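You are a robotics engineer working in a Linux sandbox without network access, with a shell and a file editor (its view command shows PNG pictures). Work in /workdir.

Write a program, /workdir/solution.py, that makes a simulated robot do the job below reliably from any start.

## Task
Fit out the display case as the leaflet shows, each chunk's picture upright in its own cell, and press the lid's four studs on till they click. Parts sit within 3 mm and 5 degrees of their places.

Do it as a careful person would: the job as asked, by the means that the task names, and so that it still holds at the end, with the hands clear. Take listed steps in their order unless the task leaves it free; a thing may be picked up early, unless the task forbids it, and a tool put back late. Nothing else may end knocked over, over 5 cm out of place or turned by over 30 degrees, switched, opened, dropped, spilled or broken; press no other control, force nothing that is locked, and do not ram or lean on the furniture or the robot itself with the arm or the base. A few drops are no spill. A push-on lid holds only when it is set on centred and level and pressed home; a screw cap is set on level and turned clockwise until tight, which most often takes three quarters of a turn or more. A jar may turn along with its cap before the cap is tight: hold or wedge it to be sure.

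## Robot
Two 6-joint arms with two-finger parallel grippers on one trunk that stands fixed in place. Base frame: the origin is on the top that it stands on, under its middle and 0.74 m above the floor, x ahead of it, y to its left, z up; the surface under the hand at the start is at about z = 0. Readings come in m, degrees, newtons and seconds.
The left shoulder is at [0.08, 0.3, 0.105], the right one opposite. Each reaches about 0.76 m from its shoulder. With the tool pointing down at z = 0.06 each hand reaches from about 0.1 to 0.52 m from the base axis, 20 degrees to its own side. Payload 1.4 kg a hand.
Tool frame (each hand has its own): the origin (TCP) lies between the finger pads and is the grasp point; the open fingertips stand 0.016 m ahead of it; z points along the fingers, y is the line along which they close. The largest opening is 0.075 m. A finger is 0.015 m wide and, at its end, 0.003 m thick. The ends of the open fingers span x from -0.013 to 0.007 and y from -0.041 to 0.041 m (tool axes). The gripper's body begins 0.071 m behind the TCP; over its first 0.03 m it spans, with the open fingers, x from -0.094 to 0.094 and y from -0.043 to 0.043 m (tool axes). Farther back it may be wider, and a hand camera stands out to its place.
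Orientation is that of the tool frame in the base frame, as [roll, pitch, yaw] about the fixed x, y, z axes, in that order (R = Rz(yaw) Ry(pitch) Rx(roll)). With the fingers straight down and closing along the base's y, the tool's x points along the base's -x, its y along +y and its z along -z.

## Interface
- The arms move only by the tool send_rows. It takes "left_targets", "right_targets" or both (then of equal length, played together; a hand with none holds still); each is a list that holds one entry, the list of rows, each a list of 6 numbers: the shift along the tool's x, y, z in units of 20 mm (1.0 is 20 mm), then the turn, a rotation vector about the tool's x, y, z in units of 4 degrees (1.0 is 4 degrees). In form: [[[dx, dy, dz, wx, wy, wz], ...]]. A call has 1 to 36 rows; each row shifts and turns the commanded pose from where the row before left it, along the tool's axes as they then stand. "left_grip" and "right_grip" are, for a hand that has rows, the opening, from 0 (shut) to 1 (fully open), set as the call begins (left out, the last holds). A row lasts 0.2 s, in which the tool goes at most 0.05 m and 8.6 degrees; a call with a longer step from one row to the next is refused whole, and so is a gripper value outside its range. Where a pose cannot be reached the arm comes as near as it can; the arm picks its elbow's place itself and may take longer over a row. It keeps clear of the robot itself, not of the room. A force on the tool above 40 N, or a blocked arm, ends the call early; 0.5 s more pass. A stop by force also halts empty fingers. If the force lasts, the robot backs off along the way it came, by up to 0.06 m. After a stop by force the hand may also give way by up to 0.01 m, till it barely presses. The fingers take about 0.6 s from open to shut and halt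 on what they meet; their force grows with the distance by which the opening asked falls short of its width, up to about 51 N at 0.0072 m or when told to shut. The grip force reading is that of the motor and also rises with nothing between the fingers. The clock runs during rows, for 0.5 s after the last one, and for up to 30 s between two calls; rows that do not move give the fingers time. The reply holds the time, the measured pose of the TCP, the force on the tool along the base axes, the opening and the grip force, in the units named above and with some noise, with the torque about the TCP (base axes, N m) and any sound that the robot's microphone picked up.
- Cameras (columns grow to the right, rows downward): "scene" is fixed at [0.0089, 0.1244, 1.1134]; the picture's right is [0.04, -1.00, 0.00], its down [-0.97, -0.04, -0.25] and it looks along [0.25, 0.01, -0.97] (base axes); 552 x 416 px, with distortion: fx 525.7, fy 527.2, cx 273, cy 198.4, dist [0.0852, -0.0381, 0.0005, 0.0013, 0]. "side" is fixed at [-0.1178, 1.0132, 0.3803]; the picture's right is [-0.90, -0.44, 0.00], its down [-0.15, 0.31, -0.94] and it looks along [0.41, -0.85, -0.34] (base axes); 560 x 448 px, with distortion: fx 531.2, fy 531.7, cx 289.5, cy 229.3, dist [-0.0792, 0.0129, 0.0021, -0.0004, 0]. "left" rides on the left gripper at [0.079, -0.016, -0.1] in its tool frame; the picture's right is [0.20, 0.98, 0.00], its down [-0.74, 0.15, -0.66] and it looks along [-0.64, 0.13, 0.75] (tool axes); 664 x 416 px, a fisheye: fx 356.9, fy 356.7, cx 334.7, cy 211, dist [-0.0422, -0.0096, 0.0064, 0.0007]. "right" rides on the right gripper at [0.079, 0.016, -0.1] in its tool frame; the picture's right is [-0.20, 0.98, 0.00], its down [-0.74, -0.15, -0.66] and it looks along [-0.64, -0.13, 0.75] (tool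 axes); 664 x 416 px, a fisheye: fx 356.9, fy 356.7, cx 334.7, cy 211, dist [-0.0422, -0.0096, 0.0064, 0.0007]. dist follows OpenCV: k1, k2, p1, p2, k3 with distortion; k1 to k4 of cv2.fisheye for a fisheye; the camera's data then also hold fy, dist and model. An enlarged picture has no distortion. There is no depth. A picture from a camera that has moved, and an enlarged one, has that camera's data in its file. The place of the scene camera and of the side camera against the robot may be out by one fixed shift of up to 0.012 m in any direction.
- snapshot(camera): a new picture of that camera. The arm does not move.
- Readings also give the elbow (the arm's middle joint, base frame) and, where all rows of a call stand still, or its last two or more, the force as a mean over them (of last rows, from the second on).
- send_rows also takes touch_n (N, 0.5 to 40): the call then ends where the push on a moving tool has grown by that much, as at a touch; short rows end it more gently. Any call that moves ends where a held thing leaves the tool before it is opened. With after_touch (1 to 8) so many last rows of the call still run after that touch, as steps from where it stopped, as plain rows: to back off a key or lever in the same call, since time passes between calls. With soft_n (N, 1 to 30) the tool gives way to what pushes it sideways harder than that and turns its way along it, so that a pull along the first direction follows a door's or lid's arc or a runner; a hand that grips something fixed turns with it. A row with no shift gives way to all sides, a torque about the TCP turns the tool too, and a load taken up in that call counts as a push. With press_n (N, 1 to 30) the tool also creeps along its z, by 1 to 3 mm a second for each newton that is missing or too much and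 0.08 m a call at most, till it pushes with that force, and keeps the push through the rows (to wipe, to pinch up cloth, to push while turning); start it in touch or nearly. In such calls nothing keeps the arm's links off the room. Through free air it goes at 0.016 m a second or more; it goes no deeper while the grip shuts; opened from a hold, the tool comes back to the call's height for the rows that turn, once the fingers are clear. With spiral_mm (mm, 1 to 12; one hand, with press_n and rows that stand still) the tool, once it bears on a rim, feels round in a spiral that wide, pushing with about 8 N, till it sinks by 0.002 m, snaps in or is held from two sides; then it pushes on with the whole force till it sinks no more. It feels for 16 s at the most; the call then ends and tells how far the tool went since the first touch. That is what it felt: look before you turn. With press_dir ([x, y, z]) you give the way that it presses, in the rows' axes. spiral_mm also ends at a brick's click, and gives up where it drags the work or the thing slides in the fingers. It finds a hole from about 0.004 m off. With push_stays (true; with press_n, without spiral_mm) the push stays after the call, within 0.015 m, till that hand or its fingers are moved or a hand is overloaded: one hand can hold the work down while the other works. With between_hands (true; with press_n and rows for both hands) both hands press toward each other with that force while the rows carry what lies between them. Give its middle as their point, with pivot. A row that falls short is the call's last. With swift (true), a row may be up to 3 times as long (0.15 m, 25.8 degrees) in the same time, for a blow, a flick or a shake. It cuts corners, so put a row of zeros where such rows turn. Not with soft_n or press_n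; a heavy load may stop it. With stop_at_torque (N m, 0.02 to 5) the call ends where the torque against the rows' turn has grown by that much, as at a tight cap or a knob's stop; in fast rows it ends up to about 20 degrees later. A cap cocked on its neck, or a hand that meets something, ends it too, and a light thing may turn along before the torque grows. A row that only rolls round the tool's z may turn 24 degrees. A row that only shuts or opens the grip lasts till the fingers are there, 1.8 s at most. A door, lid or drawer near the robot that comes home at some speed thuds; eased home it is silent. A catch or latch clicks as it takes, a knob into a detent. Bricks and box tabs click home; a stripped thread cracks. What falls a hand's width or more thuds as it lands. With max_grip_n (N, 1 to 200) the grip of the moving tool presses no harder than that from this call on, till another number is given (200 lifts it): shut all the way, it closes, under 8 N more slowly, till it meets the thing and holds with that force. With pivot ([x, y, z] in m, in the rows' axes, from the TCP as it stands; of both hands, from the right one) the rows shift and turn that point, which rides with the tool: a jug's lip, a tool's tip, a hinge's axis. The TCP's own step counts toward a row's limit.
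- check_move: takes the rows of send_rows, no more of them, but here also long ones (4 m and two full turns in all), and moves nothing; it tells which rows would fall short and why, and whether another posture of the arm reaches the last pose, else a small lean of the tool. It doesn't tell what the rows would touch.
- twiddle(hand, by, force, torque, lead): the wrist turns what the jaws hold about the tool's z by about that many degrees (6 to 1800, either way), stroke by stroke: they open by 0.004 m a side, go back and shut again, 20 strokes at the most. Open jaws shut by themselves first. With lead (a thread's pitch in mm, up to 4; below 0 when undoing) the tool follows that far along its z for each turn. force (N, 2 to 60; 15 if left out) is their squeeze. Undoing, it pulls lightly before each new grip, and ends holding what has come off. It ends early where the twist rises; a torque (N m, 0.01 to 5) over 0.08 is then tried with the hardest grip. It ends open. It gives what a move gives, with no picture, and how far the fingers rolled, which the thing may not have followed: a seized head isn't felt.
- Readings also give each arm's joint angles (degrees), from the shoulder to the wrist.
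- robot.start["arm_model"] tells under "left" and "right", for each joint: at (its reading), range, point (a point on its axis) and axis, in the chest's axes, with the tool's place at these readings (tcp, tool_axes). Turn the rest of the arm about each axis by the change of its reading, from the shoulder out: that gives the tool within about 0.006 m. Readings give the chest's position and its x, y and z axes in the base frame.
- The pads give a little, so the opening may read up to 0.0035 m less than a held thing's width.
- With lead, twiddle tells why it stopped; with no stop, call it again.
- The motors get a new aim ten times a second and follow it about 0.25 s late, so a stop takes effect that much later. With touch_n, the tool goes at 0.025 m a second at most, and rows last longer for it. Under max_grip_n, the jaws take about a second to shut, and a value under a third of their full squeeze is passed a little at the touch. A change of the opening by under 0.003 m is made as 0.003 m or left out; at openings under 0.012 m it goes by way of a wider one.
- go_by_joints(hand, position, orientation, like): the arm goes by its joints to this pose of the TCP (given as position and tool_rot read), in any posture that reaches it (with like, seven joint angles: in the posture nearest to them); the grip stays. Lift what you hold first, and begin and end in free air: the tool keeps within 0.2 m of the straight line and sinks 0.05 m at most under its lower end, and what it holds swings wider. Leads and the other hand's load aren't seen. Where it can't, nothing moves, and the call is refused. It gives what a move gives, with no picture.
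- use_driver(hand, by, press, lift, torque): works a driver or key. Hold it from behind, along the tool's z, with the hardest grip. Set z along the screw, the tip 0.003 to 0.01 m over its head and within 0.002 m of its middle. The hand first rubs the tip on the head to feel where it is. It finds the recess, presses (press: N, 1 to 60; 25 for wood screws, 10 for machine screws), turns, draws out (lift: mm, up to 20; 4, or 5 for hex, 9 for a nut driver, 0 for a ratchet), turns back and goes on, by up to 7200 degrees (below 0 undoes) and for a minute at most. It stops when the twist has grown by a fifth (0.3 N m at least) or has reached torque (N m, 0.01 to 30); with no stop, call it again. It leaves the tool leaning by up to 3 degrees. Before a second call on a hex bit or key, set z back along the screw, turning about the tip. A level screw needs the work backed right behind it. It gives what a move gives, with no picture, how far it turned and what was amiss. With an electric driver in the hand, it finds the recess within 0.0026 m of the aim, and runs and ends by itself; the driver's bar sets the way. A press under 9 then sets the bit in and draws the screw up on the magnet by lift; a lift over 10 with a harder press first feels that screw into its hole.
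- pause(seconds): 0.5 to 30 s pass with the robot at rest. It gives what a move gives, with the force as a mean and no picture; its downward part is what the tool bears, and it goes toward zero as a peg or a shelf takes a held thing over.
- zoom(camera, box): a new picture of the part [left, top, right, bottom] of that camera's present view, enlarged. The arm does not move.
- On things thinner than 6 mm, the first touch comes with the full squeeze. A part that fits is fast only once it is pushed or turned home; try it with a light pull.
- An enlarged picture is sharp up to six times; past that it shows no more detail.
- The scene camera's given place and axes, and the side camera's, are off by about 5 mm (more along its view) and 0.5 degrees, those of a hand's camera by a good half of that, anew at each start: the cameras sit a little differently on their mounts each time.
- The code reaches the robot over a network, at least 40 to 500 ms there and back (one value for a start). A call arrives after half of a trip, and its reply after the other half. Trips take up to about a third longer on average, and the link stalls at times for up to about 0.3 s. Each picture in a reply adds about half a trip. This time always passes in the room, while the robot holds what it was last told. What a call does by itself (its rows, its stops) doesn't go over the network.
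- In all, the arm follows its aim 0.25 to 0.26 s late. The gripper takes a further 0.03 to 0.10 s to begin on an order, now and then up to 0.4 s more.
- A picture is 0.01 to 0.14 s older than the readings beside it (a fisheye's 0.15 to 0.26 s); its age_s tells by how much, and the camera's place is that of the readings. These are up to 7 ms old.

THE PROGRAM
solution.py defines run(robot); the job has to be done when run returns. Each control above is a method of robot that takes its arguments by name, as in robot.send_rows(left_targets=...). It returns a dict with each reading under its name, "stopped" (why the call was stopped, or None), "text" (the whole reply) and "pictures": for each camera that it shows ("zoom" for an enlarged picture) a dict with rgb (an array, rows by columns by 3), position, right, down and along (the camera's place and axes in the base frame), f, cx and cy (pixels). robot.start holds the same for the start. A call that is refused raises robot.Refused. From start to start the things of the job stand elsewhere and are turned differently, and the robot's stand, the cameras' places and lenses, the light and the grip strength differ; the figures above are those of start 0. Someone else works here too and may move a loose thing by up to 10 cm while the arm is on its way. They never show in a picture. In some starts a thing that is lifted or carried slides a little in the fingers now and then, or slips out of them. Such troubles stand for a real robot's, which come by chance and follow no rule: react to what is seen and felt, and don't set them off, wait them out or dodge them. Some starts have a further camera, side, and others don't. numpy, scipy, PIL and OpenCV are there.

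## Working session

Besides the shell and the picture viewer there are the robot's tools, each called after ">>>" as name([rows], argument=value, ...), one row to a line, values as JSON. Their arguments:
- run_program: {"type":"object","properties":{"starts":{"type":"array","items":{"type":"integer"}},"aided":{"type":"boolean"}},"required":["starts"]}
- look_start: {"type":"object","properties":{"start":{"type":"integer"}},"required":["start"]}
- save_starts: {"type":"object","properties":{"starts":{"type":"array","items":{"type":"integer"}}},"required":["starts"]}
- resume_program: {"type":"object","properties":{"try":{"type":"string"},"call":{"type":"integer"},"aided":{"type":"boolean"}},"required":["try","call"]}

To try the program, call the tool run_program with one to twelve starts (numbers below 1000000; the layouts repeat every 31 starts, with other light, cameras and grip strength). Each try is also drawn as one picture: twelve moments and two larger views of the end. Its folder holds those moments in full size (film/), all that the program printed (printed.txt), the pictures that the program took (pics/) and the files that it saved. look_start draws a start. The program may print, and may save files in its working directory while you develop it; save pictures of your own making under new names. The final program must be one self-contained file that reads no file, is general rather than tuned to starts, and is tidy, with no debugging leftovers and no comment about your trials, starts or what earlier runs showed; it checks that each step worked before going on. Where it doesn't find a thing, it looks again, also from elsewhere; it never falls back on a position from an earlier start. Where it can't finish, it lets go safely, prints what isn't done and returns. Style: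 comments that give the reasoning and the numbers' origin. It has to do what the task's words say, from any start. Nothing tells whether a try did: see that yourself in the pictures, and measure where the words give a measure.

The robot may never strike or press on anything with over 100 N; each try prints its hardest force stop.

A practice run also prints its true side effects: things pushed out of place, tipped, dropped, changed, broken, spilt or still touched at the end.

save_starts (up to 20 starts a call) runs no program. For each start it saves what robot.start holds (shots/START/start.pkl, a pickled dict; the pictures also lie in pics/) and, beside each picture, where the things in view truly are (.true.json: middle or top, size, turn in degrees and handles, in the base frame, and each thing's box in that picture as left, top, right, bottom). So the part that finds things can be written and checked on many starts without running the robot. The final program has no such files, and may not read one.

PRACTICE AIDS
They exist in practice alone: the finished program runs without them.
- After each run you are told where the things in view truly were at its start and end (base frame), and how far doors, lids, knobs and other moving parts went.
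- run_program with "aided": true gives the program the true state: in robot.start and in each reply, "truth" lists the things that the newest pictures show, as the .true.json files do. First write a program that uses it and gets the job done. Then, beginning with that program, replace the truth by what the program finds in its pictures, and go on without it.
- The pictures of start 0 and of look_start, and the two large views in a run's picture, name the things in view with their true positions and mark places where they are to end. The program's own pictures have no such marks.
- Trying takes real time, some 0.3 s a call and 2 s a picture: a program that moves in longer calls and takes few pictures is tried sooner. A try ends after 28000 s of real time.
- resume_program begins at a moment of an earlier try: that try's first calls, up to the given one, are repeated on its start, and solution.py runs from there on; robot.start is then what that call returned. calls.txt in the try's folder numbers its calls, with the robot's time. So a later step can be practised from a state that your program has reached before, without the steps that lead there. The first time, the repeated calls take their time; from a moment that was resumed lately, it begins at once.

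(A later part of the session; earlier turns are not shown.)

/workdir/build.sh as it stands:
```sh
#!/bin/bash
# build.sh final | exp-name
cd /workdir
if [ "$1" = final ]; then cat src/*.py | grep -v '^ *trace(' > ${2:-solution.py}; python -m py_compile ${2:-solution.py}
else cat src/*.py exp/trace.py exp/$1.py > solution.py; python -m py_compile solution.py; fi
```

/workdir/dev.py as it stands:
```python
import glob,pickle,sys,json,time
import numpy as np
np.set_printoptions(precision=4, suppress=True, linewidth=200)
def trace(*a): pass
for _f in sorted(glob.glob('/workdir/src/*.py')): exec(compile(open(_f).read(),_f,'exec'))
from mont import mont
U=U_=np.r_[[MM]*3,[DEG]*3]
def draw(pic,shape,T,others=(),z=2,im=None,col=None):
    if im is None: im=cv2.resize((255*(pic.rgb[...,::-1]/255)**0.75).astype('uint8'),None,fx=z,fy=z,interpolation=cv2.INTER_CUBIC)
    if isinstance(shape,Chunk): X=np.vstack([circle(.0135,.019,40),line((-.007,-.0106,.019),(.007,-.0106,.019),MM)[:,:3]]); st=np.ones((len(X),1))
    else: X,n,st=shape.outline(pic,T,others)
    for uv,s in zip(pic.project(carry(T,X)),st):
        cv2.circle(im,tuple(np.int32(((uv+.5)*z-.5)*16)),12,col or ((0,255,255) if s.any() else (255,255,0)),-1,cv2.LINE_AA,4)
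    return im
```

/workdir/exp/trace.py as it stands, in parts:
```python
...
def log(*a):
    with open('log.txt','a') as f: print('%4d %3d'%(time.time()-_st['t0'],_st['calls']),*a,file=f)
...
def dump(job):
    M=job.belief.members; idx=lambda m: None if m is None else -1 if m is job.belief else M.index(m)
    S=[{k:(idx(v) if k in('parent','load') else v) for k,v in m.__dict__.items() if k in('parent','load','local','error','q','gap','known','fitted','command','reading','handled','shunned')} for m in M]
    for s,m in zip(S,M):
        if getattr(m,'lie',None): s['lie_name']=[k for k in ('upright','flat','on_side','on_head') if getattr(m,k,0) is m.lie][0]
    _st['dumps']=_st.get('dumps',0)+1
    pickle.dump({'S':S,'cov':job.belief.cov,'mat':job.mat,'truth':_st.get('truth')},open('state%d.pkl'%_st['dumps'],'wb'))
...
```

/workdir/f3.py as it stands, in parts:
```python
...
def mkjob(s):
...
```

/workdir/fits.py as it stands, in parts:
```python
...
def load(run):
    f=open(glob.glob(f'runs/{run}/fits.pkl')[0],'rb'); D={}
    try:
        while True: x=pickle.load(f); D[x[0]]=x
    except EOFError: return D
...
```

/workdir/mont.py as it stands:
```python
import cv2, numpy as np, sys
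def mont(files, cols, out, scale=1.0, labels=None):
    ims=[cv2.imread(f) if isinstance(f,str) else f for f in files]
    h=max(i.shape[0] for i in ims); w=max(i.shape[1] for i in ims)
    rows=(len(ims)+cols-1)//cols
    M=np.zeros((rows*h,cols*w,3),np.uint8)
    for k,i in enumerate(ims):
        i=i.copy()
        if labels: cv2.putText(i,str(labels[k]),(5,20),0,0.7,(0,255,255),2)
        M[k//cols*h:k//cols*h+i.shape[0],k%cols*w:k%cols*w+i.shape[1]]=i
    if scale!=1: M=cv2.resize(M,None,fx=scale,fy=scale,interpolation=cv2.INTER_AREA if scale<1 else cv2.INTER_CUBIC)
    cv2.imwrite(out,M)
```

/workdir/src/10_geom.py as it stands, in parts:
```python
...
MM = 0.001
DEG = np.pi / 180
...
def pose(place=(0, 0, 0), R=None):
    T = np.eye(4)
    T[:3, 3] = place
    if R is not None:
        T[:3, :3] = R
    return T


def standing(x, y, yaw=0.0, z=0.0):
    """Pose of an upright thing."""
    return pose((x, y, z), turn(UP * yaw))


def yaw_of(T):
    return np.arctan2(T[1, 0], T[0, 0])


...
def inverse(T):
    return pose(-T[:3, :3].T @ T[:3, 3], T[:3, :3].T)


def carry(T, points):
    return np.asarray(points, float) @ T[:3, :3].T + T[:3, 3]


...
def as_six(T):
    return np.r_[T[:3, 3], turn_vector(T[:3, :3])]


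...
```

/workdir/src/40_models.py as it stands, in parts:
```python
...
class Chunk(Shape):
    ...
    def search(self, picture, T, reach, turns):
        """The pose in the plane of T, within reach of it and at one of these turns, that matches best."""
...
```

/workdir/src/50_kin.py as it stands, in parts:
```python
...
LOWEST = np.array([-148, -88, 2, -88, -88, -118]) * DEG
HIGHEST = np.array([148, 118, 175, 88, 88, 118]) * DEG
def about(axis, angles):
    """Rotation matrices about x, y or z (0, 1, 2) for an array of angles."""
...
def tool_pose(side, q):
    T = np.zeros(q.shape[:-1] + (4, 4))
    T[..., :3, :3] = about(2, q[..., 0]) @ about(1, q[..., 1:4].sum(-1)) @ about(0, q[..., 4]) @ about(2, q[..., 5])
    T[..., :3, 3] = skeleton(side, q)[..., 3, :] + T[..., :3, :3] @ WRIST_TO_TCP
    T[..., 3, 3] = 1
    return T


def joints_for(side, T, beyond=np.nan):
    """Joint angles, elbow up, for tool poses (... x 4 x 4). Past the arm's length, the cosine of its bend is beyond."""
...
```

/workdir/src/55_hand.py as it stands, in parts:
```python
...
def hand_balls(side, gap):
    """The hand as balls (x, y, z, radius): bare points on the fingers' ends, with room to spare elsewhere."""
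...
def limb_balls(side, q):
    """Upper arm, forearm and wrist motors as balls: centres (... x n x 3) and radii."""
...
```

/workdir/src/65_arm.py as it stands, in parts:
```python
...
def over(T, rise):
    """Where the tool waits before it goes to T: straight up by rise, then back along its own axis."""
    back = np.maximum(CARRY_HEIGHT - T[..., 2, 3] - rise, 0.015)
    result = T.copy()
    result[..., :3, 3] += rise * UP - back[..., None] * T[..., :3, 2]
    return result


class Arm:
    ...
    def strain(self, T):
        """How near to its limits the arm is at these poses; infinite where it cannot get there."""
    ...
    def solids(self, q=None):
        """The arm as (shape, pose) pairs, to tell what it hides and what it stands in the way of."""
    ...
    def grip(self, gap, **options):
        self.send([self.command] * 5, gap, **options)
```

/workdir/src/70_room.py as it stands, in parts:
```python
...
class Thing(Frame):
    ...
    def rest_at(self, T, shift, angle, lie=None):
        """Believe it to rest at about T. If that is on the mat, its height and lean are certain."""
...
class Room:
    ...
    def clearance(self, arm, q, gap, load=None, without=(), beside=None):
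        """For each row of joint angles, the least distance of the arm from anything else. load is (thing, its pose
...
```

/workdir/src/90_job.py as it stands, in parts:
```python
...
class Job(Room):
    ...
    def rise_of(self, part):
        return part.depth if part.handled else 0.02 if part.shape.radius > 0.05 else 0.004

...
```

View /workdir/runs/028_start2/film.png

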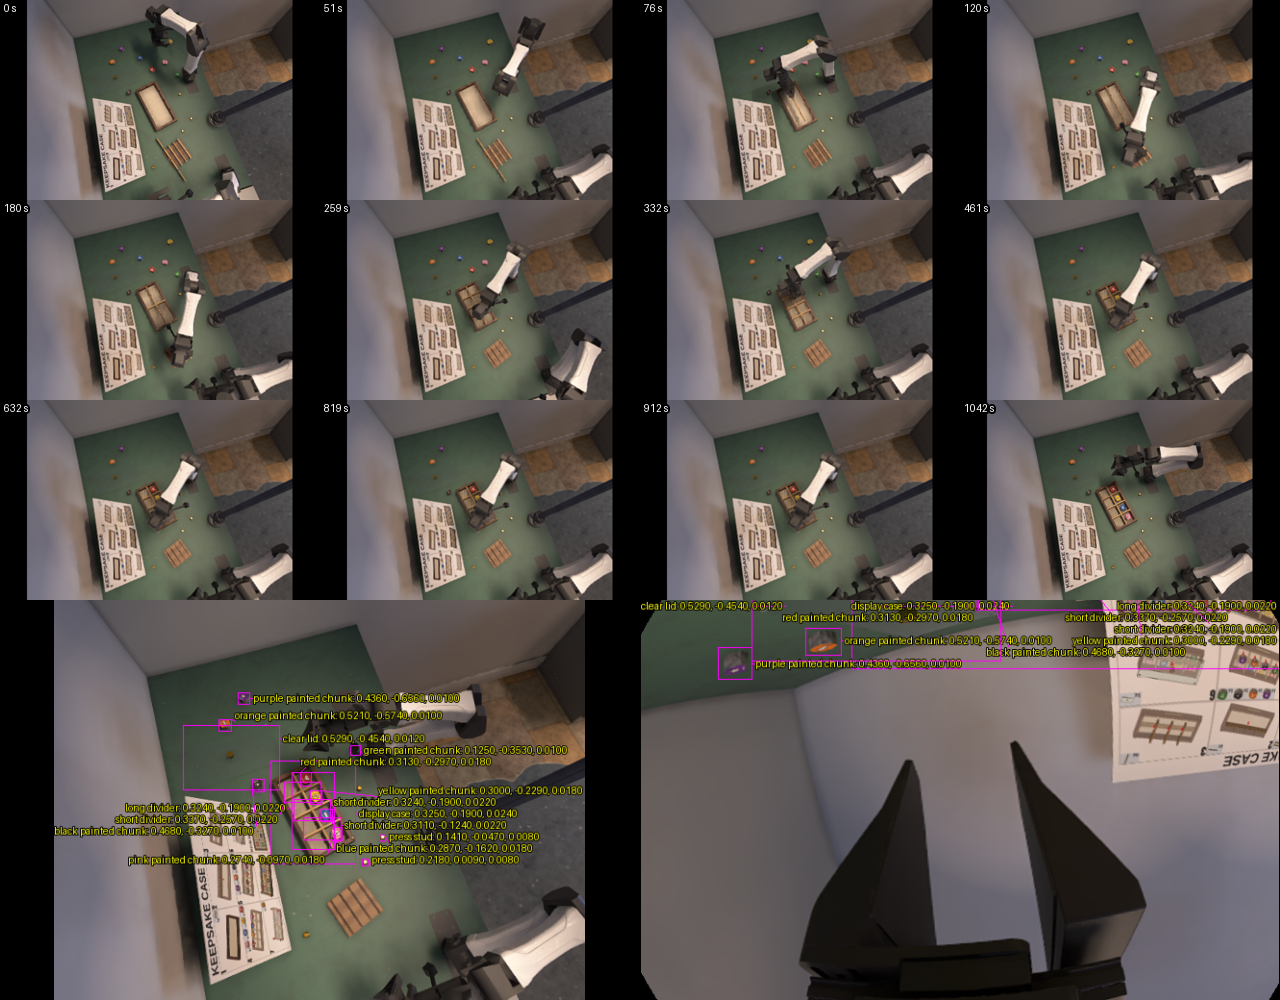

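```bash
cd /workdir && cat > exp/e10.py <<'EOF'
# map the keep-out zone near the bases
import re,traceback
def run(robot):
  try:
    job=Job(robot); arm=job.arms[0]; rng=np.random.default_rng(int(time.time()*1000)%100000); out=[]
    for gap in 0.05,0.02:
      arm.grip(gap); arm.command=arm.reading
      n=0
      while n<330:
        az=rng.uniform(-100,140)*DEG; z=rng.uniform(0.012,0.035); tilt=rng.uniform(0,60)*DEG; way=rng.uniform(-100,100)*DEG
        roll=rng.choice([0,np.pi,rng.uniform(-np.pi,np.pi)],p=[.5,.2,.3])
        R=about(2,az+way+np.pi)@about(1,np.pi-tilt)@about(2,roll)
        rs=np.r_[0.2,np.arange(0.16,0.025,-0.004)]
        P=np.array([pose([0.06+r*np.cos(az),0.3+r*np.sin(az),z],R) for r in rs])
        q=joints_for('left',P); ok=np.minimum(q-LOWEST,HIGHEST-q).min(1)>0
        if not ok[:18].all(): continue
        n+=1
        mid=tool_pose('left',(q[0]+arm.q)/2); Ps=[arm.command,mid,*P]
        rows=[(as_six(inverse(A)@B)/arm.ROW).tolist() for A,B in zip(Ps,Ps[1:])]
        t=robot.check_move(left_targets=[rows])['text']
        out.append((gap,az,z,tilt,way,roll,rs,P,ok,t))
        if n<3: log(t)
      pickle.dump(out,open('map.pkl','wb'))
  except Exception: log(traceback.format_exc())
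EOF
./build.sh e10
```

```text
(no output)
```

>>> run_program(starts=[1,3], aided=true)

```text
start 1: the program ran to its end; ended at 41 s after 662 calls; force stops 0; side effects: none; picture: runs/029_start1/film.png
truly, at the start (base frame, m): display case middle [0.324, 0.163, 0.024], turned 95.0 degrees; long divider middle [0.276, 0.564, 0.019], turned -72.0 degrees; short divider middle [0.185, 0.535, 0.019], turned -72.0 degrees; short divider middle [0.215, 0.545, 0.019], turned -72.0 degrees; short divider middle [0.246, 0.555, 0.019], turned -72.0 degrees; red painted chunk middle [0.346, -0.095, 0.01], turned 104.0 degrees; yellow painted chunk middle [0.403, -0.307, 0.01], turned 31.0 degrees; blue painted chunk middle [0.127, -0.156, 0.01], turned -120.0 degrees; pink painted chunk middle [0.147, 0.204, 0.01], turned 130.0 degrees; green painted chunk middle [0.461, 0.051, 0.01], turned -102.0 degrees; black painted chunk middle [0.097, 0.061, 0.01], turned -80.0 degrees; orange painted chunk middle [0.376, -0.229, 0.01], turned 106.0 degrees; purple painted chunk middle [0.182, 0.075, 0.01], turned -81.0 degrees; clear lid middle [0.557, -0.104, 0.012], turned -175.0 degrees; press stud middle [0.46, 0.257, 0.008], turned 160.0 degrees; press stud middle [0.172, 0.362, 0.008], turned 110.0 degrees
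truly, at the end (base frame, m): display case middle [0.324, 0.163, 0.024], turned 95.0 degrees; long divider middle [0.276, 0.564, 0.019], turned -72.0 degrees; short divider middle [0.185, 0.535, 0.019], turned -72.0 degrees; short divider middle [0.215, 0.545, 0.019], turned -72.0 degrees; short divider middle [0.246, 0.555, 0.019], turned -72.0 degrees; red painted chunk middle [0.346, -0.095, 0.01], turned 104.0 degrees; yellow painted chunk middle [0.403, -0.307, 0.01], turned 31.0 degrees; blue painted chunk middle [0.127, -0.156, 0.01], turned -120.0 degrees; pink painted chunk middle [0.147, 0.204, 0.01], turned 130.0 degrees; green painted chunk middle [0.461, 0.051, 0.01], turned -102.0 degrees; black painted chunk middle [0.097, 0.061, 0.01], turned -80.0 degrees; orange painted chunk middle [0.376, -0.229, 0.01], turned 106.0 degrees; purple painted chunk middle [0.182, 0.075, 0.01], turned -81.0 degrees; clear lid middle [0.557, -0.104, 0.012], turned -175.0 degrees; press stud middle [0.46, 0.257, 0.008], turned 160.0 degrees; press stud middle [0.172, 0.362, 0.008], turned 110.0 degrees

start 3: the program ran to its end; ended at 193 s after 662 calls; force stops 0; side effects: none; picture: runs/029_start3/film.png
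truly, at the start (base frame, m): display case middle [0.329, 0.183, 0.024], turned 47.0 degrees; long divider middle [0.358, 0.52, 0.019], turned -90.0 degrees; short divider middle [0.262, 0.52, 0.019], turned -90.0 degrees; short divider middle [0.294, 0.52, 0.019], turned -90.0 degrees; short divider middle [0.326, 0.52, 0.019], turned -90.0 degrees; red painted chunk middle [0.217, -0.201, 0.01], turned 177.0 degrees; yellow painted chunk middle [0.333, -0.162, 0.01], turned -55.0 degrees; blue painted chunk middle [0.266, -0.124, 0.01], turned 14.0 degrees; pink painted chunk middle [0.345, -0.345, 0.01], turned -103.0 degrees; green painted chunk middle [0.212, -0.269, 0.01], turned 17.0 degrees; black painted chunk middle [0.321, -0.025, 0.01], turned 51.0 degrees; orange painted chunk middle [0.173, -0.093, 0.01], turned 142.0 degrees; purple painted chunk middle [0.254, -0.03, 0.01], turned -106.0 degrees; clear lid middle [0.528, -0.166, 0.012], turned -126.0 degrees; press stud middle [0.45, 0.398, 0.008], turned 136.0 degrees; press stud middle [0.324, 0.685, 0.008], turned -68.0 degrees
truly, at the end (base frame, m): display case middle [0.329, 0.183, 0.024], turned 47.0 degrees; long divider middle [0.358, 0.52, 0.019], turned -90.0 degrees; short divider middle [0.262, 0.52, 0.019], turned -90.0 degrees; short divider middle [0.294, 0.52, 0.019], turned -90.0 degrees; short divider middle [0.326, 0.52, 0.019], turned -90.0 degrees; red painted chunk middle [0.217, -0.201, 0.01], turned 177.0 degrees; yellow painted chunk middle [0.333, -0.162, 0.01], turned -55.0 degrees; blue painted chunk middle [0.266, -0.124, 0.01], turned 14.0 degrees; pink painted chunk middle [0.345, -0.345, 0.01], turned -103.0 degrees; green painted chunk middle [0.212, -0.269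, 0.01], turned 17.0 degrees; black painted chunk middle [0.321, -0.025, 0.01], turned 51.0 degrees; orange painted chunk middle [0.173, -0.093, 0.01], turned 142.0 degrees; purple painted chunk middle [0.254, -0.03, 0.01], turned -106.0 degrees; clear lid middle [0.528, -0.166, 0.012], turned -126.0 degrees; press stud middle [0.45, 0.398, 0.008], turned 136.0 degrees; press stud middle [0.324, 0.685, 0.008], turned -68.0 degrees
```

```bash
cd /workdir && cut -c1-700 runs/029_start1/log.txt | head -8
```

```text
   0   1   send l 5 {'left_grip': 0.67} [397.5 297.1 132.9] F [-0.07, -0.09, -0.09] gap 0.0499 
   1   1 left hand would fall short: row 5, 6, 7, 8, 9, 10, 11, 12, 13, 14, 15, 16, 17, 18, 19, 20, 21, 22, 23, 24, 25, 26, 27, 28, 29, 30, 31, 32, 33, 34, 35, 36 (row 5: the arm would meet the robot's body; short by 0.004 m and 0.0 degrees; no clear posture reaches the last pose from here)
   1   1 left hand would fall short: row 23, 24, 25, 26, 27, 28, 29, 30, 31, 32, 33, 34, 35, 36 (row 23: the arm would meet the robot's body; short by 0.006 m and 0.0 degrees; no clear posture reaches the last pose from here)
  96   2   send l 5 {'left_grip': 0.27} [397.5 297.  132.9] F [-0.11, 0.15, 0.07] gap 0.0199 
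  96   2 left hand would fall short: row 12, 13, 14, 15, 16, 17, 18, 19, 20, 21, 22, 23, 24, 25, 26, 27, 28, 29, 30, 31, 32, 33, 34, 35, 36 (row 12: the arm would meet the robot's body; short by 0.008 m and 0.0 degrees; no clear posture reaches the last pose from here)
  97   2 left hand would fall short: row 13, 14, 15, 16, 17, 18, 19, 20, 21, 22, 23, 24, 25, 26, 27, 28, 29, 30, 31, 32, 33, 34, 35, 36 (row 13: the arm would meet the robot's body; short by 0.004 m and 0.0 degrees; no clear posture reaches the last pose from here)
```

```bash
cd /workdir && cat > m1.py <<'EOF'
from dev import *
import re
D=[]
for f in glob.glob('runs/029_*/map.pkl'):
  for gap,az,z,tilt,way,roll,rs,P,ok,t in pickle.load(open(f,'rb')):
    m=re.search(r'short: row ([\d, ]+) \(row \d+: ([^;]*); short by ([\d.]+)',t)
    if not m: print(t[:100]); continue
    rows=[int(v) for v in m.group(1).split(',')]; k=36
    while k in rows: k-=1
    if k<4 or 'body' not in m.group(2): continue
    k-=2   # index of last ok pose
    D.append(dict(gap=gap,az=az/DEG,z=z,tilt=tilt/DEG,way=way/DEG,roll=roll/DEG,r=rs[k],T=P[k],T2=P[min(k+1,len(P)-1)],lim=ok[min(k+1,len(P)-1)]))
if __name__=='__main__':
  print(len(D))
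  for a in range(-100,140,20):
    S=sorted([d for d in D if a<=d['az']<a+20],key=lambda d:d['r'])[:4]
    print(a,' | '.join('r%.0f az%.0f g%.0f z%.0f t%.0f w%.0f ro%.0f'%(d['r']/MM,d['az'],d['gap']/MM,d['z']/MM,d['tilt'],d['way'],d['roll']) for d in S))
  import matplotlib; matplotlib.use('Agg'); import matplotlib.pyplot as plt
EOF
python m1.py 2>&1 | head -20
```

```text
1223
-100 r108 az-80 g20 z18 t52 w45 ro180 | r120 az-87 g20 z13 t22 w32 ro-123 | r120 az-85 g20 z23 t44 w70 ro-153 | r120 az-81 g20 z26 t13 w32 ro180
-80 r68 az-62 g50 z17 t55 w68 ro180 | r96 az-67 g50 z26 t42 w47 ro180 | r96 az-61 g20 z14 t43 w91 ro180 | r100 az-74 g50 z26 t52 w70 ro-156
-60 r52 az-40 g20 z15 t53 w42 ro180 | r60 az-46 g20 z17 t36 w10 ro137 | r60 az-50 g50 z17 t49 w43 ro180 | r68 az-51 g20 z13 t44 w29 ro180
-40 r56 az-28 g20 z14 t42 w38 ro-92 | r56 az-25 g50 z18 t52 w-57 ro112 | r56 az-22 g20 z17 t47 w40 ro180 | r60 az-33 g20 z33 t43 w27 ro180
-20 r44 az-5 g20 z18 t43 w18 ro169 | r56 az-18 g20 z17 t37 w-13 ro-128 | r56 az-18 g20 z21 t39 w59 ro180 | r56 az-1 g20 z13 t44 w38 ro180
0 r52 az9 g50 z24 t54 w-62 ro105 | r52 az4 g20 z16 t38 w15 ro-117 | r56 az11 g20 z19 t52 w48 ro146 | r56 az11 g20 z26 t53 w-77 ro92
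20 r56 az32 g20 z20 t30 w-31 ro121 | r56 az23 g50 z15 t37 w-24 ro133 | r64 az20 g50 z26 t35 w39 ro-112 | r72 az29 g20 z32 t36 w19 ro180
40 r60 az41 g20 z26 t53 w-46 ro-151 | r72 az48 g50 z18 t41 w58 ro-91 | r72 az49 g20 z25 t27 w6 ro-129 | r76 az40 g20 z23 t45 w25 ro180
60 r96 az61 g50 z21 t23 w-34 ro-154 | r96 az62 g20 z13 t56 w74 ro-111 | r104 az73 g20 z15 t48 w18 ro180 | r104 az61 g50 z18 t39 w-14 ro161
80 r96 az83 g50 z16 t53 w-62 ro166 | r100 az83 g20 z13 t49 w13 ro180 | r108 az83 g20 z17 t46 w13 ro180 | r108 az97 g20 z17 t38 w36 ro180
100 r88 az110 g20 z13 t50 w24 ro180 | r92 az118 g50 z34 t29 w-20 ro130 | r92 az106 g50 z15 t37 w21 ro180 | r96 az118 g50 z13 t17 w20 ro180
120 r76 az128 g20 z22 t40 w7 ro150 | r80 az133 g20 z15 t44 w-1 ro180 | r84 az140 g20 z13 t31 w-34 ro54 | r84 az128 g50 z30 t3 w36 ro180
Traceback (most recent call last):
  File "/workdir/m1.py", line 18, in <module>
    import matplotlib; matplotlib.use('Agg'); import matplotlib.pyplot as plt
    ^^^^^^^^^^^^^^^^^
ModuleNotFoundError: No module named 'matplotlib'
```

```bash
cd /workdir && cat > m2.py <<'EOF'
from m1 import *
from scipy.optimize import least_squares
D=[d for d in D if d['lim']]
T=np.array([(d['T']+d['T2'])/2 for d in D]); T[:,:2,3]-=[.06,.3]; G=np.array([d['gap'] for d in D])
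B=np.array([hand_balls('left',g) for g in G]); P=B[...,:3]@T[:,:3,:3].transpose(0,2,1)+T[:,None,:3,3]; Rr=B[...,3]
def boxd(P,lo,hi):
    d=np.maximum(lo-P,P-hi); return np.linalg.norm(np.maximum(d,0),axis=-1)+np.minimum(d.max(-1),0)
def cyl(P,r,z0,z1):
    d=np.stack([np.hypot(P[...,0],P[...,1])-r,np.maximum(z0-P[...,2],P[...,2]-z1)],-1); return np.linalg.norm(np.maximum(d,0),axis=-1)+np.minimum(d.max(-1),0)
print(len(D))
# free space carved by the hands: nearest approach by height
for z0 in range(0,200,15):
    m=(P[...,2]>z0*MM)&(P[...,2]<(z0+15)*MM); p=P[m]; r=Rr[m]
    fr=(abs(p[:,1])<.025)&(p[:,0]>0); f2=(abs(abs(p[:,1])-.075)<.015)&(p[:,0]>-.0); sd=(abs(p[:,0])<.02)
    f=lambda v: np.sort(v)[[0,10,60]]/MM if len(v)>60 else None
    print(z0,'front',f(p[fr,0]-r[fr]),'front at y75',f(p[f2,0]-r[f2]),'side',f(abs(p[sd,1])-r[sd]))
def model(v):
    a=(boxd(P,np.array([-v[0],-v[1],-1]),np.array([v[0],v[1],v[2]]))-Rr).min(1)-v[3]
    b=(cyl(P,v[4],0,v[5])-Rr).min(1)-v[3]
    return np.minimum(a,b)
r=least_squares(model,[.036,.1,.02,.01,.04,.15],loss='soft_l1',f_scale=.003); print(r.x/MM,np.percentile(r.fun/MM,[2,10,25,50,75,90,98]))
EOF
python m2.py
```

```text
1222
0 front [21.1207 27.4127 37.5829] front at y75 [ 0.4169  9.9572 23.2564] side [31.5688 67.3945 88.9811]
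15 front [25.1164 30.8547 36.2488] front at y75 [13.056  19.3787 29.3216] side [29.8843 87.1245 95.2708]
30 front [35.3236 37.9664 43.0518] front at y75 [26.5101 34.352  38.8912] side [100.1008 103.2113 106.2957]
45 front [33.4684 41.7467 48.5886] front at y75 [20.9101 32.3404 37.2734] side [ 78.8602  98.7256 102.9353]
60 front [34.3334 47.0462 53.6648] front at y75 [ 2.2761 22.3212 32.1658] side [64.0715 88.1673 97.356 ]
75 front [41.6214 47.0825 54.3356] front at y75 [-0.989  11.4845 29.3405] side [60.1104 77.3101 89.0003]
90 front [40.7251 45.5604 54.0887] front at y75 [-6.2039  9.6808 28.8339] side [53.7413 72.8039 82.062 ]
105 front [42.5583 58.7292 97.2546] front at y75 [-4.349  18.5302 66.6889] side [ 66.6526  76.013  107.0933]
120 front [ 46.7469  68.1376 106.4782] front at y75 [-12.065   18.019   68.0393] side [ 45.533   75.1528 132.0515]
135 front [41.8478 57.6787 80.7319] front at y75 [-16.0853  -2.2543  56.3831] side [37.9465 49.0084 97.2386]
150 front [26.7136 52.0676 78.1318] front at y75 [-16.292    4.214   47.0344] side [ 33.9103  55.46   107.0551]
165 front [ 40.8412  64.7563 163.7047] front at y75 None side [ 53.7697  96.5972 158.8813]
180 front None front at y75 None side None
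195 front None front at y75 None side None
[ 83.1875 156.2668  53.2837 -39.2715  94.1506 177.4707] [-13.9923  -9.2601  -5.2634   0.4011   4.2758   7.6749  12.4635]
```

```bash
cd /workdir && cat > t4.py <<'EOF'
from f3 import *
import os
def getjob(s):
    job,miss=mkjob(s); return job
def why(job,part,grips=None,n=10):
    lie=part.lie; grips=lie.grips if grips is None else grips
    for arm in job.arms:
        T=part.T@grips; rise=job.rise_of(part); O=over(T,rise)
        s1,s2=arm.strain(T),arm.strain(O); able=np.flatnonzero(np.isfinite(s1))
        if not len(able): continue
        gap=lie.width[1]+MM
        c1=job.clearance(arm,joints_for(arm.side,T[able]),gap,without=[part],beside=[]); c2=job.clearance(arm,joints_for(arm.side,O[able],1.0),gap,without=[part],beside=[])
        for i in np.argsort(-c1)[:n]:
            g=able[i]; q=joints_for(arm.side,T[g])
            b=hand_balls(arm.side,gap); P=carry(T[g],b[:,:3]); L,th=limb_balls(arm.side,q)
            each=[(sh.clearance(pl,P)-b[:,3]-sh.berth) for sh,pl in job.solids([part])]; j=np.argmin([e.min() for e in each])
            own=(np.linalg.norm(P[:,None]-L[None,:4],axis=2)-th[:4]-b[:,3:]).min()
            print(arm.side,'tilt %.0f'%(np.arctan2(-T[g][2,0],-T[g][2,2])/DEG),(q/DEG).round(),'strain %.1f %.1f'%(s1[g],s2[g]),'clr %.1f %.1f'%(c1[i]/MM,c2[i]/MM),'solid',j,'%.1f'%(each[j].min()/MM),(b[each[j].argmin()]/MM).round(),'own %.0f'%(own/MM))
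if __name__=='__main__':
  for s,name,xy in (18,'stud',None),(28,'stud',None),(6,'stud',(.007,.364)),(2,'green',(.125,-.353)):
    job=getjob(s); print('==',s,[p.T[:2,3] for p in job.studs],job.leaflet.T[:2,3],yaw_of(job.leaflet.T)/DEG)
    if name=='stud':
        part=job.studs[2 if s==18 else 3]
        for p in job.chunks+[job.lid]: p.known=False
    else: part=job.chunks[4]
    if xy: part.rest_at(standing(*xy,84*DEG),MM,DEG)
    why(job,part,n=7)
EOF
export OMP_NUM_THREADS=1; python t4.py
```

```text
== 18 [array([0.307, 0.522]), array([0.3415, 0.4422]), array([0.6356, 0.5109]), array([0.3252, 0.3652])] [0.518  0.2665] 0.624541818508391
left tilt 55 [30. 61. 49. 35. 45. 45.] strain 0.3 0.0 clr -15.3 11.8 solid 4 -15.3 [-80. -33. -69.  24.] own 198
left tilt 50 [29. 65. 37. 46. 41. 47.] strain 1.8 0.9 clr -20.3 25.3 solid 4 -20.3 [-80. -33. -69.  24.] own 188
left tilt 55 [28. 51. 69. 14. 34. 28.] strain 0.0 0.0 clr -23.4 11.8 solid 4 -23.4 [-80. -33. -69.  24.] own 211
left tilt 50 [27. 53. 61. 24. 31. 30.] strain 0.0 0.0 clr -26.0 18.6 solid 4 -26.0 [-80. -33. -69.  24.] own 205
left tilt 45 [26. 58. 50. 35. 28. 31.] strain 0.1 0.0 clr -28.6 11.3 solid 4 -28.6 [-80. -33. -69.  24.] own 197
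left tilt 55 [25. 46. 79.  2. 20. 15.] strain 0.0 0.0 clr -29.6 10.4 solid 4 -29.6 [-80. -33. -69.  24.] own 214
left tilt 50 [24. 48. 72. 13. 18. 16.] strain 0.0 0.0 clr -29.7 5.4 solid 4 -29.7 [-80. -33. -69.  24.] own 211
== 28 [array([0.4422, 0.5803]), array([0.2735, 0.4063]), array([0.4303, 0.3568]), array([0.1283, 0.2638])] [0.5184 0.2525] -0.7050032490565533
left tilt -30 [ 19.  -3. 146.  64.  13. -23.] strain 0.0 0.6 clr -0.9 26.1 solid 3 -0.9 [-80. -33. -69.  24.] own 44
left tilt -20 [  5. -12. 147.  63.   8. -23.] strain 0.0 0.5 clr -1.6 25.6 solid 3 -1.6 [-80. -33. -69.  24.] own 44
left tilt -20 [ -3.  -9. 145.  63.   6. -17.] strain 0.0 0.5 clr -4.5 20.1 solid 0 -4.5 [  85.  -16. -110.   19.] own 34
left tilt -15 [ -5. -16. 147.  62.   5. -19.] strain 0.0 0.4 clr -4.5 19.4 solid 0 -4.5 [  85.  -16. -110.   19.] own 38
left tilt -25 [ 17.  -9. 148.  63.  12. -26.] strain 0.0 0.5 clr -4.6 23.0 solid 0 -4.6 [ -6.  33. -69.  24.] own 46
left tilt -15 [  3. -18. 149.  63.   7. -26.] strain 0.0 0.4 clr -5.1 15.1 solid 0 -5.1 [ -6.  33. -69.  24.] own 46
left tilt -30 [-57.   2. 142.  65.  -9.  15.] strain 0.0 0.7 clr -6.1 5.4 solid 0 -6.1 [  85.  -16. -110.   19.] own 9
right tilt 50 [ 74.  51.  64.  36. -42. -50.] strain 0.0 0.0 clr -0.0 26.9 solid 0 -0.0 [-92.  10. -47.   5.] own 197
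right tilt 55 [ 78.  37.  95.  -4. -22. -17.] strain 0.0 0.0 clr -6.9 33.3 solid 0 -6.2 [-92.  32. -47.   5.] own 216
right tilt 55 [ 74.  41.  86.   8. -36. -30.] strain 0.0 0.0 clr -6.9 8.8 solid 0 1.1 [-92.  32. -47.   5.] own 213
right tilt 55 [ 72.  49.  70.  28. -47. -48.] strain 0.0 0.0 clr -6.9 8.8 solid 0 9.4 [-92.  10. -47.   5.] own 203
right tilt 50 [ 76.  43.  80.  17. -32. -32.] strain 0.0 0.0 clr -7.9 16.6 solid 0 -7.9 [-92.  32. -47.   5.] own 209
right tilt 45 [ 75.  53.  57.  43. -38. -51.] strain 0.0 0.0 clr -9.3 29.9 solid 0 -9.3 [-92.  10. -47.   5.] own 191
right tilt 55 [81. 35. 99. -9. -7. -5.] strain 0.0 0.0 clr -13.8 18.5 solid 0 -13.8 [-80.  33. -69.  24.] own 216
== 6 [array([0.3913, 0.5007]), array([0.3028, 0.4954]), array([0.4158, 0.5644]), array([-0.002 ,  0.3696])] [0.4278 0.271 ] 0.7539342364552245
left tilt -30 [147.   6. 138.  66.   6. -10.] strain 7.1 inf clr 4.0 23.8 solid 0 6.2 [  7. -10.  16.   0.] own 23
left tilt -30 [138.   7. 137.  66.   3.  -5.] strain 0.0 1.6 clr 1.8 18.5 solid 0 1.8 [  85.  -16. -110.   19.] own 16
left tilt -25 [147.  -0. 140.  64.   5. -11.] strain 4.0 inf clr -0.2 20.4 solid 0 -0.2 [  85.  -16. -110.   19.] own 25
left tilt -30 [129.   7. 136.  67.  -0.   0.] strain 0.0 1.8 clr -3.6 14.2 solid 0 -3.6 [  85.  -16. -110.   19.] own 10
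left tilt -30 [111.   5. 138.  66.  -6.  10.] strain 0.0 1.0 clr -6.1 10.1 solid 0 -6.1 [  85.  -16. -110.   19.] own 8
left tilt -30 [120.   7. 137.  66.  -3.   5.] strain 0.0 1.6 clr -6.1 11.3 solid 0 -6.1 [  85.  -16. -110.   19.] own 7
left tilt -30 [102.   4. 140.  65.  -9.  16.] strain 0.0 0.7 clr -6.1 9.2 solid 0 -6.1 [  85.  -16. -110.   19.] own 11
right tilt 55 [94. 57. 60.  8. -4. -3.] strain 0.0 0.0 clr -54.7 -42.1 solid 0 -47.8 [ -44.    0. -110.   36.] own 212
right tilt 50 [94. 61. 48. 21. -4. -3.] strain 0.4 0.0 clr -56.2 -49.2 solid 0 -48.4 [ -44.    0. -110.   36.] own 206
right tilt 50 [ 91.  65.  40.  27. -17. -15.] strain 1.4 0.0 clr -56.9 -37.0 solid 0 -56.9 [ -44.    0. -110.   36.] own 203
right tilt 55 [ 88.  68.  36.  29. -33. -27.] strain 2.0 0.0 clr -62.8 -37.2 solid 0 -62.8 [ -44.    0. -110.   36.] own 202
right tilt 55 [ 90.  60.  54.  14. -19. -14.] strain 0.0 0.0 clr -62.8 -41.5 solid 0 -62.8 [ -44.    0. -110.   36.] own 210
right tilt 50 [97. 62. 46. 23. 10.  8.] strain 0.6 0.0 clr -65.0 -59.2 solid 0 -42.1 [-43. -33. -69.  24.] own 205
right tilt 50 [99. 69. 32. 33. 23. 21.] strain 2.5 0.0 clr -65.1 -75.0 solid 0 -39.2 [-43. -33. -69.  24.] own 199
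== 2 [array([0.4448, 0.1659]), array([0., 0.]), array([0., 0.]), array([0., 0.])] [ 0.4869 -0.02  ] -2.8299384589173364
left tilt 45 [-82.  66.  35.  34.  10.  10.] strain 2.1 0.0 clr -36.9 -18.7 solid 1 -36.9 [ -6. -33. -69.  24.] own 197
left tilt 50 [-82.  59.  52.  20.  11.   9.] strain 0.0 0.0 clr -39.3 -15.9 solid 1 -39.3 [-43. -33. -69.  24.] own 207
right tilt -25 [-72.  -5. 145.  63. -10.  22.] strain 0.0 0.5 clr -0.6 26.5 solid 1 -0.6 [-43. -33. -69.  24.] own 43
right tilt -20 [-70. -11. 147.  63.  -9.  24.] strain 0.0 0.4 clr -0.9 21.6 solid 1 -0.9 [-41. -32. -23.   2.] own 48
right tilt -15 [-68. -17. 148.  62.  -7.  27.] strain 0.0 0.4 clr -2.3 17.2 solid 1 -2.3 [  7. -40. -40.   5.] own 50
right tilt -30 [-19.   5. 139.  66.   7. -12.] strain 0.0 0.9 clr -6.1 9.4 solid 1 -6.1 [  85.   16. -110.   19.] own 8
right tilt -30 [-73.   1. 143.  64. -11.  20.] strain 0.0 0.6 clr -6.1 31.7 solid 9 -6.1 [-80.  33. -69.  24.] own 39
right tilt -10 [-65. -23. 150.  62.  -5.  30.] strain 0.0 0.3 clr -6.3 6.8 solid 1 -6.3 [  7. -43. -47.   5.] own 52
right tilt -25 [-20.  -1. 141.  64.   6. -13.] strain 0.0 0.6 clr -8.0 3.7 solid 1 -8.0 [  85.   16. -110.   19.] own 10
```

```bash
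cd /workdir && grep "yellow" runs/028_start15/log.txt | grep -v "in hand" | sed 's/ sd .*//; s/  */ /g' | cut -c1-130; grep -h "LEFT red\|LEFT black\|LEFT purple" runs/028_start15/log.txt runs/028_start14/log.txt runs/028_start0/log.txt | cut -c1-120
```

```text
 141 22 fit#8 yellow chunk scene 1 share 0.59 n 2285 d [ 0.31 -0.19 0.67 0.09 -0.02 0.88]
 702 183 plan yellow chunk at [ 0.35 -0.36 0. ] taking 0.87 direct inf right tilt 5 [ 0.22 -0.1 ]
 709 186 fit#122 yellow chunk right 1 share 0.68 n 2285 d [-2.29 3.62 -2.79 0.46 -0.6 0.19]
 711 188 fit#123 yellow chunk right 1 share 0.65 n 2285 d [-0.3 -1.86 -0.36 0.17 -0.51 0.04]
 711 188 fit#124 yellow chunk right 1 share 0.62 n 2285 d [ 0.61 -1.86 -0.66 -0.13 -0.59 32.13]
 724 193 fit#125 yellow chunk right 1 share 0.62 n 2285 d [-1.41 -0.55 -0.36 0.98 -2.61 -1.09]
 724 193 fit#126 yellow chunk right 1 share 0.62 n 2285 d [-1.37 -0.22 -0.09 1.43 -2.59 -1.14]
 736 197 plan yellow chunk at [ 0.22 -0.1 0. ] taking 0.71 direct 1.06 left tilt 10 None
 745 200 fit#127 yellow chunk left 1 share 0.77 n 2285 d [-0.46 5.96 0.48 0.37 0.05 -0.35]
 748 202 fit#128 yellow chunk left 1 share 0.77 n 2285 d [-1.39 1.72 0.94 0.28 0.09 -0.01]
 763 208 fit#130 yellow chunk left 1 share 0.66 n 2285 d [-3.15 1.26 0.59 -0.45 0.67 0.29]
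 768 210 fit#132 yellow chunk left 1 share 0.56 n 2285 d [-0.04 0.38 -0.34 -0.41 0.24 0.03]
 768 210 fit#133 yellow chunk left 1 share 0.56 n 2285 d [-0.06 0.76 -0.65 -0.4 0.12 0.03]
 776 213 fit#135 yellow chunk left 1 share 0.55 n 2285 d [-0.06 0.51 -0.44 -0.28 0.24 0.03]
 776 213 fit#136 yellow chunk left 1 share 0.55 n 2285 d [-0.05 0.89 -0.74 -0.24 0.05 0.04]
 782 215 fit#138 yellow chunk left 1 share 0.59 n 2285 d [-0.07 0.32 -0.22 -0.06 0.25 0.04]
 782 215 fit#139 yellow chunk left 1 share 0.59 n 2285 d [-0.07 0.65 -0.47 0.05 0.14 0.04]
 787 217 fit#141 yellow chunk left 1 share 0.58 n 2285 d [ 0. -0.17 -0.2 -0.22 0.25 0.04]
 787 217 fit#142 yellow chunk left 1 share 0.58 n 2285 d [-0.03 0.47 -0.7 -0.11 0.1 0.03]
 794 220 fit#144 yellow chunk left 1 share 0.75 n 2285 d [ 1.8 -1.58 -2.3 -0.43 0.09 -1.59]
 794 220 LEFT yellow chunk [ 0.7 -2.9 -0. 0. 0. -1. ] max 3.2 TRUE [ 3. -1. 10.5] yaw -51 tilt 0
 794 220 SETBACK#3 the yellow chunk does not sit in its place @ install place check_seated
 794 220 plan yellow chunk at [0.38 0.23 0.01] taking 0.54 direct 0.81 left tilt 0 None
 798 223 fit#146 yellow chunk left 1 share 0.73 n 2285 d [ 0.33 0.29 -1.8 -0.19 0.07 -0.43]
 801 225 fit#148 yellow chunk left 1 share 0.73 n 2285 d [ 0.42 0.46 -1.08 -0.09 0.07 -0.41]
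 814 231 fit#150 yellow chunk left 1 share 0.75 n 2285 d [-1.24 2.32 -0.87 0.57 0.91 28.79]
 819 233 fit#152 yellow chunk left 1 share 0.75 n 2285 d [ 0.27 0.57 -0.79 0.76 0.93 0.37]
 831 236 fit#154 yellow chunk left 1 share 0.75 n 2285 d [ 0.23 0.7 -0.89 0.61 0.71 0.17]
 841 238 fit#156 yellow chunk left 1 share 0.75 n 2285 d [ 0.2 0.59 -0.78 0.48 0.54 0.09]
 848 240 fit#158 yellow chunk left 1 share 0.75 n 2285 d [0.3 0.86 0.25 0.58 0.25 0.05]
 855 243 fit#160 yellow chunk left 1 share 0.77 n 2285 d [-1.06 -2.42 -1.09 -0.29 0.11 -0.68]
 855 243 LEFT yellow chunk [-2.3 -2.1 0. 0. 0. -0.4] max 2.4 TRUE [-1. -1. 10.5] yaw -83 tilt 0
 855 243 SETBACK#4 the yellow chunk does not sit in its place @ install place check_seated
 855 243 plan yellow chunk at [0.38 0.23 0.01] taking 1.06 direct 1.33 left tilt 0 None
 858 245 fit#162 yellow chunk left 1 share 0.76 n 2285 d [ 0.02 -0.29 -0.95 -0.13 0.02 -0.11]
 862 247 fit#164 yellow chunk left 1 share 0.73 n 2285 d [ 0.05 0.06 -0.73 -0.06 0.01 -0.09]
 872 252 fit#166 yellow chunk left 1 share 0.73 n 2267 d [-2.16 1.49 -1.23 0.28 -0.14 -2.82]
 879 254 fit#168 yellow chunk left 1 share 0.74 n 2271 d [-0.38 1.12 -1.42 0.31 -0.01 -0.03]
 887 257 fit#170 yellow chunk left 1 share 0.74 n 2267 d [-0.27 0.83 -1.08 0.3 0.01 -0.18]
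 892 259 fit#172 yellow chunk left 1 share 0.74 n 2265 d [-0. -0.27 -0.5 -0.14 0.1 -0.12]
 898 262 fit#174 yellow chunk left 1 share 0.76 n 2285 d [ 0.06 -0.07 -0.4 -0.04 0. -0.27]
 898 262 LEFT yellow chunk [ 1.1 -0.6 -0. 0. 0. -0.2] max 1.2 TRUE [ 2. 1. 10.5] yaw -82 tilt 0
1364 448 fit#282 yellow chunk left 1 share 0.66 n 1759 d [-0.26 -0.03 -0.26 -0.02 0.02 0.22]
1364 448 inspected yellow chunk [ 1.03 -0.55 -0.01 0. 0. -0.16]
 640 157 LEFT red chunk [ 1.  -2.  -0.   0.  -0.  -0.5] max 2.1 TRUE [ 1.  -2.  10.5] yaw -1 tilt 0
 701 183 LEFT red chunk [-0.5  0.7 -0.   0.  -0.   0.1] max 0.8 TRUE [-1.   0.  10.5] yaw 0 tilt 0
1235 394 LEFT black chunk [-1.2  0.1 -0.   0.  -0.   0. ] max 1.2 TRUE [-1.   0.  10.5] yaw 0 tilt 0
1360 446 LEFT purple chunk [ 0.4 -0.1  0.   0.  -0.   0.4] max 0.5 TRUE [ 0.  -1.  10.5] yaw 0 tilt 0
 746 161 LEFT red chunk [ 0.6 -0.8  0.  -0.  -0.  -0.4] max 0.9 TRUE [ 0.6  0.2 10.5] yaw -1 tilt 0
1131 299 LEFT black chunk [ 0.1 -1.9  0.   0.  -0.   0.1] max 1.9 TRUE [-0.4 -1.  10.5] yaw 0 tilt 0
1178 319 LEFT black chunk [ 1.   0.5  0.   0.  -0.   0.2] max 1.1 TRUE [ 0.9  0.8 10.5] yaw 0 tilt 0
1282 360 LEFT purple chunk [-0.2 -0.1 -0.   0.  -0.   0.8] max 0.4 TRUE [-0.6 -0.2 10.5] yaw 0 tilt 0
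 602 152 LEFT red chunk [ 0.6  0.8 -0.   0.  -0.   0.1] max 0.9 TRUE [ 1.   1.1 10.5] yaw -1 tilt 0
 871 266 LEFT black chunk [ 0.8 -1.2 -0.  -0.   0.  -0. ] max 1.2 TRUE [ 0.8  0.2 10.5] yaw 0 tilt 0
1092 360 LEFT purple chunk [-0.8 -2.1 -0.   0.  -0.   0.3] max 2.2 TRUE [-1.1 -2.1 10.5] yaw 0 tilt 0
1135 381 LEFT purple chunk [-0.3 -1.2 -0.   0.  -0.   0.3] max 1.3 TRUE [-1.  -1.1 10.5] yaw 0 tilt 0
```

```bash
cd /workdir && python fits.py 028_start15 123 125 132 150 H300 C4; cat fits.py; ls runs/028_start15/pics | head -5; ls runs/028_start15/pics | wc -l; for c in red yellow blue pink green black orange purple; do echo -n "$c: "; for d in runs/028* runs/027*; do grep "fit#.* $c chunk \(left\|right\)" $d/log.txt | sed 's/.*share \([0-9.]*\).*/\1/' | sort -n | awk '{a[NR]=$1} END{if(NR)printf "%s ", substr(a[int((NR+1)/2)],3)}'; done; echo; done
```

```text
import sys,pickle,cv2,glob
from mont import mont
def load(run):
    f=open(glob.glob(f'runs/{run}/fits.pkl')[0],'rb'); D={}
    try:
        while True: x=pickle.load(f); D[x[0]]=x
    except EOFError: return D
if __name__=='__main__':
    ims=[];lab=[];H=330; cols=3
    for a in sys.argv[1:]:
        if a.startswith('H'): H=int(a[1:])
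        elif a.startswith('C'): cols=int(a[1:])
        elif '_' in a: D=load(a); r=a.split('start')[1]
        else:
            for j in D[int(a)][2]:
                i=cv2.imdecode(j,1); ims.append(cv2.resize(i,(i.shape[1]*H//i.shape[0],H),interpolation=cv2.INTER_AREA)); lab.append(f'{r} #{a} '+D[int(a)][1])
    mont(ims,min(cols,len(ims)),'v/a.png',1,lab)
000_left.json
000_left.png
000_right.json
000_right.png
000_scene.json
460
red: 92 85 86 88 89 92 69 87 89 86 91 89 89 78 92 86 88 84 89 86 89 89 86 84 
yellow: 76 79 81 73 75 73 77 76 82 78 82 88 81 73 78 85 78 79 82 76 81 82 74 74 
blue: 92 87 93 82 87 95 89 89 92 89 92 96 92 89 95 91 92 91 92 91 93 89 89 89 
pink: 86 86 89 86 84 92 88 88 87 89 83 76 89 88 91 90 80 81 88 83 89 90 90 87 
green: 81 85 85 82 84 81 79 80 83 84 89 87 83 76 85 83 79 80 86 86 88 84 82 
black: 81 77 86 79 87 84 80 84 83 83 85 84 84 87 85 82 84 84 79 86 85 81 85 
orange: 78 79 81 76 78 79 78 81 80 84 83 83 76 70 84 69 78 81 75 83 82 77 75 
purple: 88 80 89 88 87 94 79 85 90 90 93 89 87 87 92 85 90 84 81 92 90 73 88 
```

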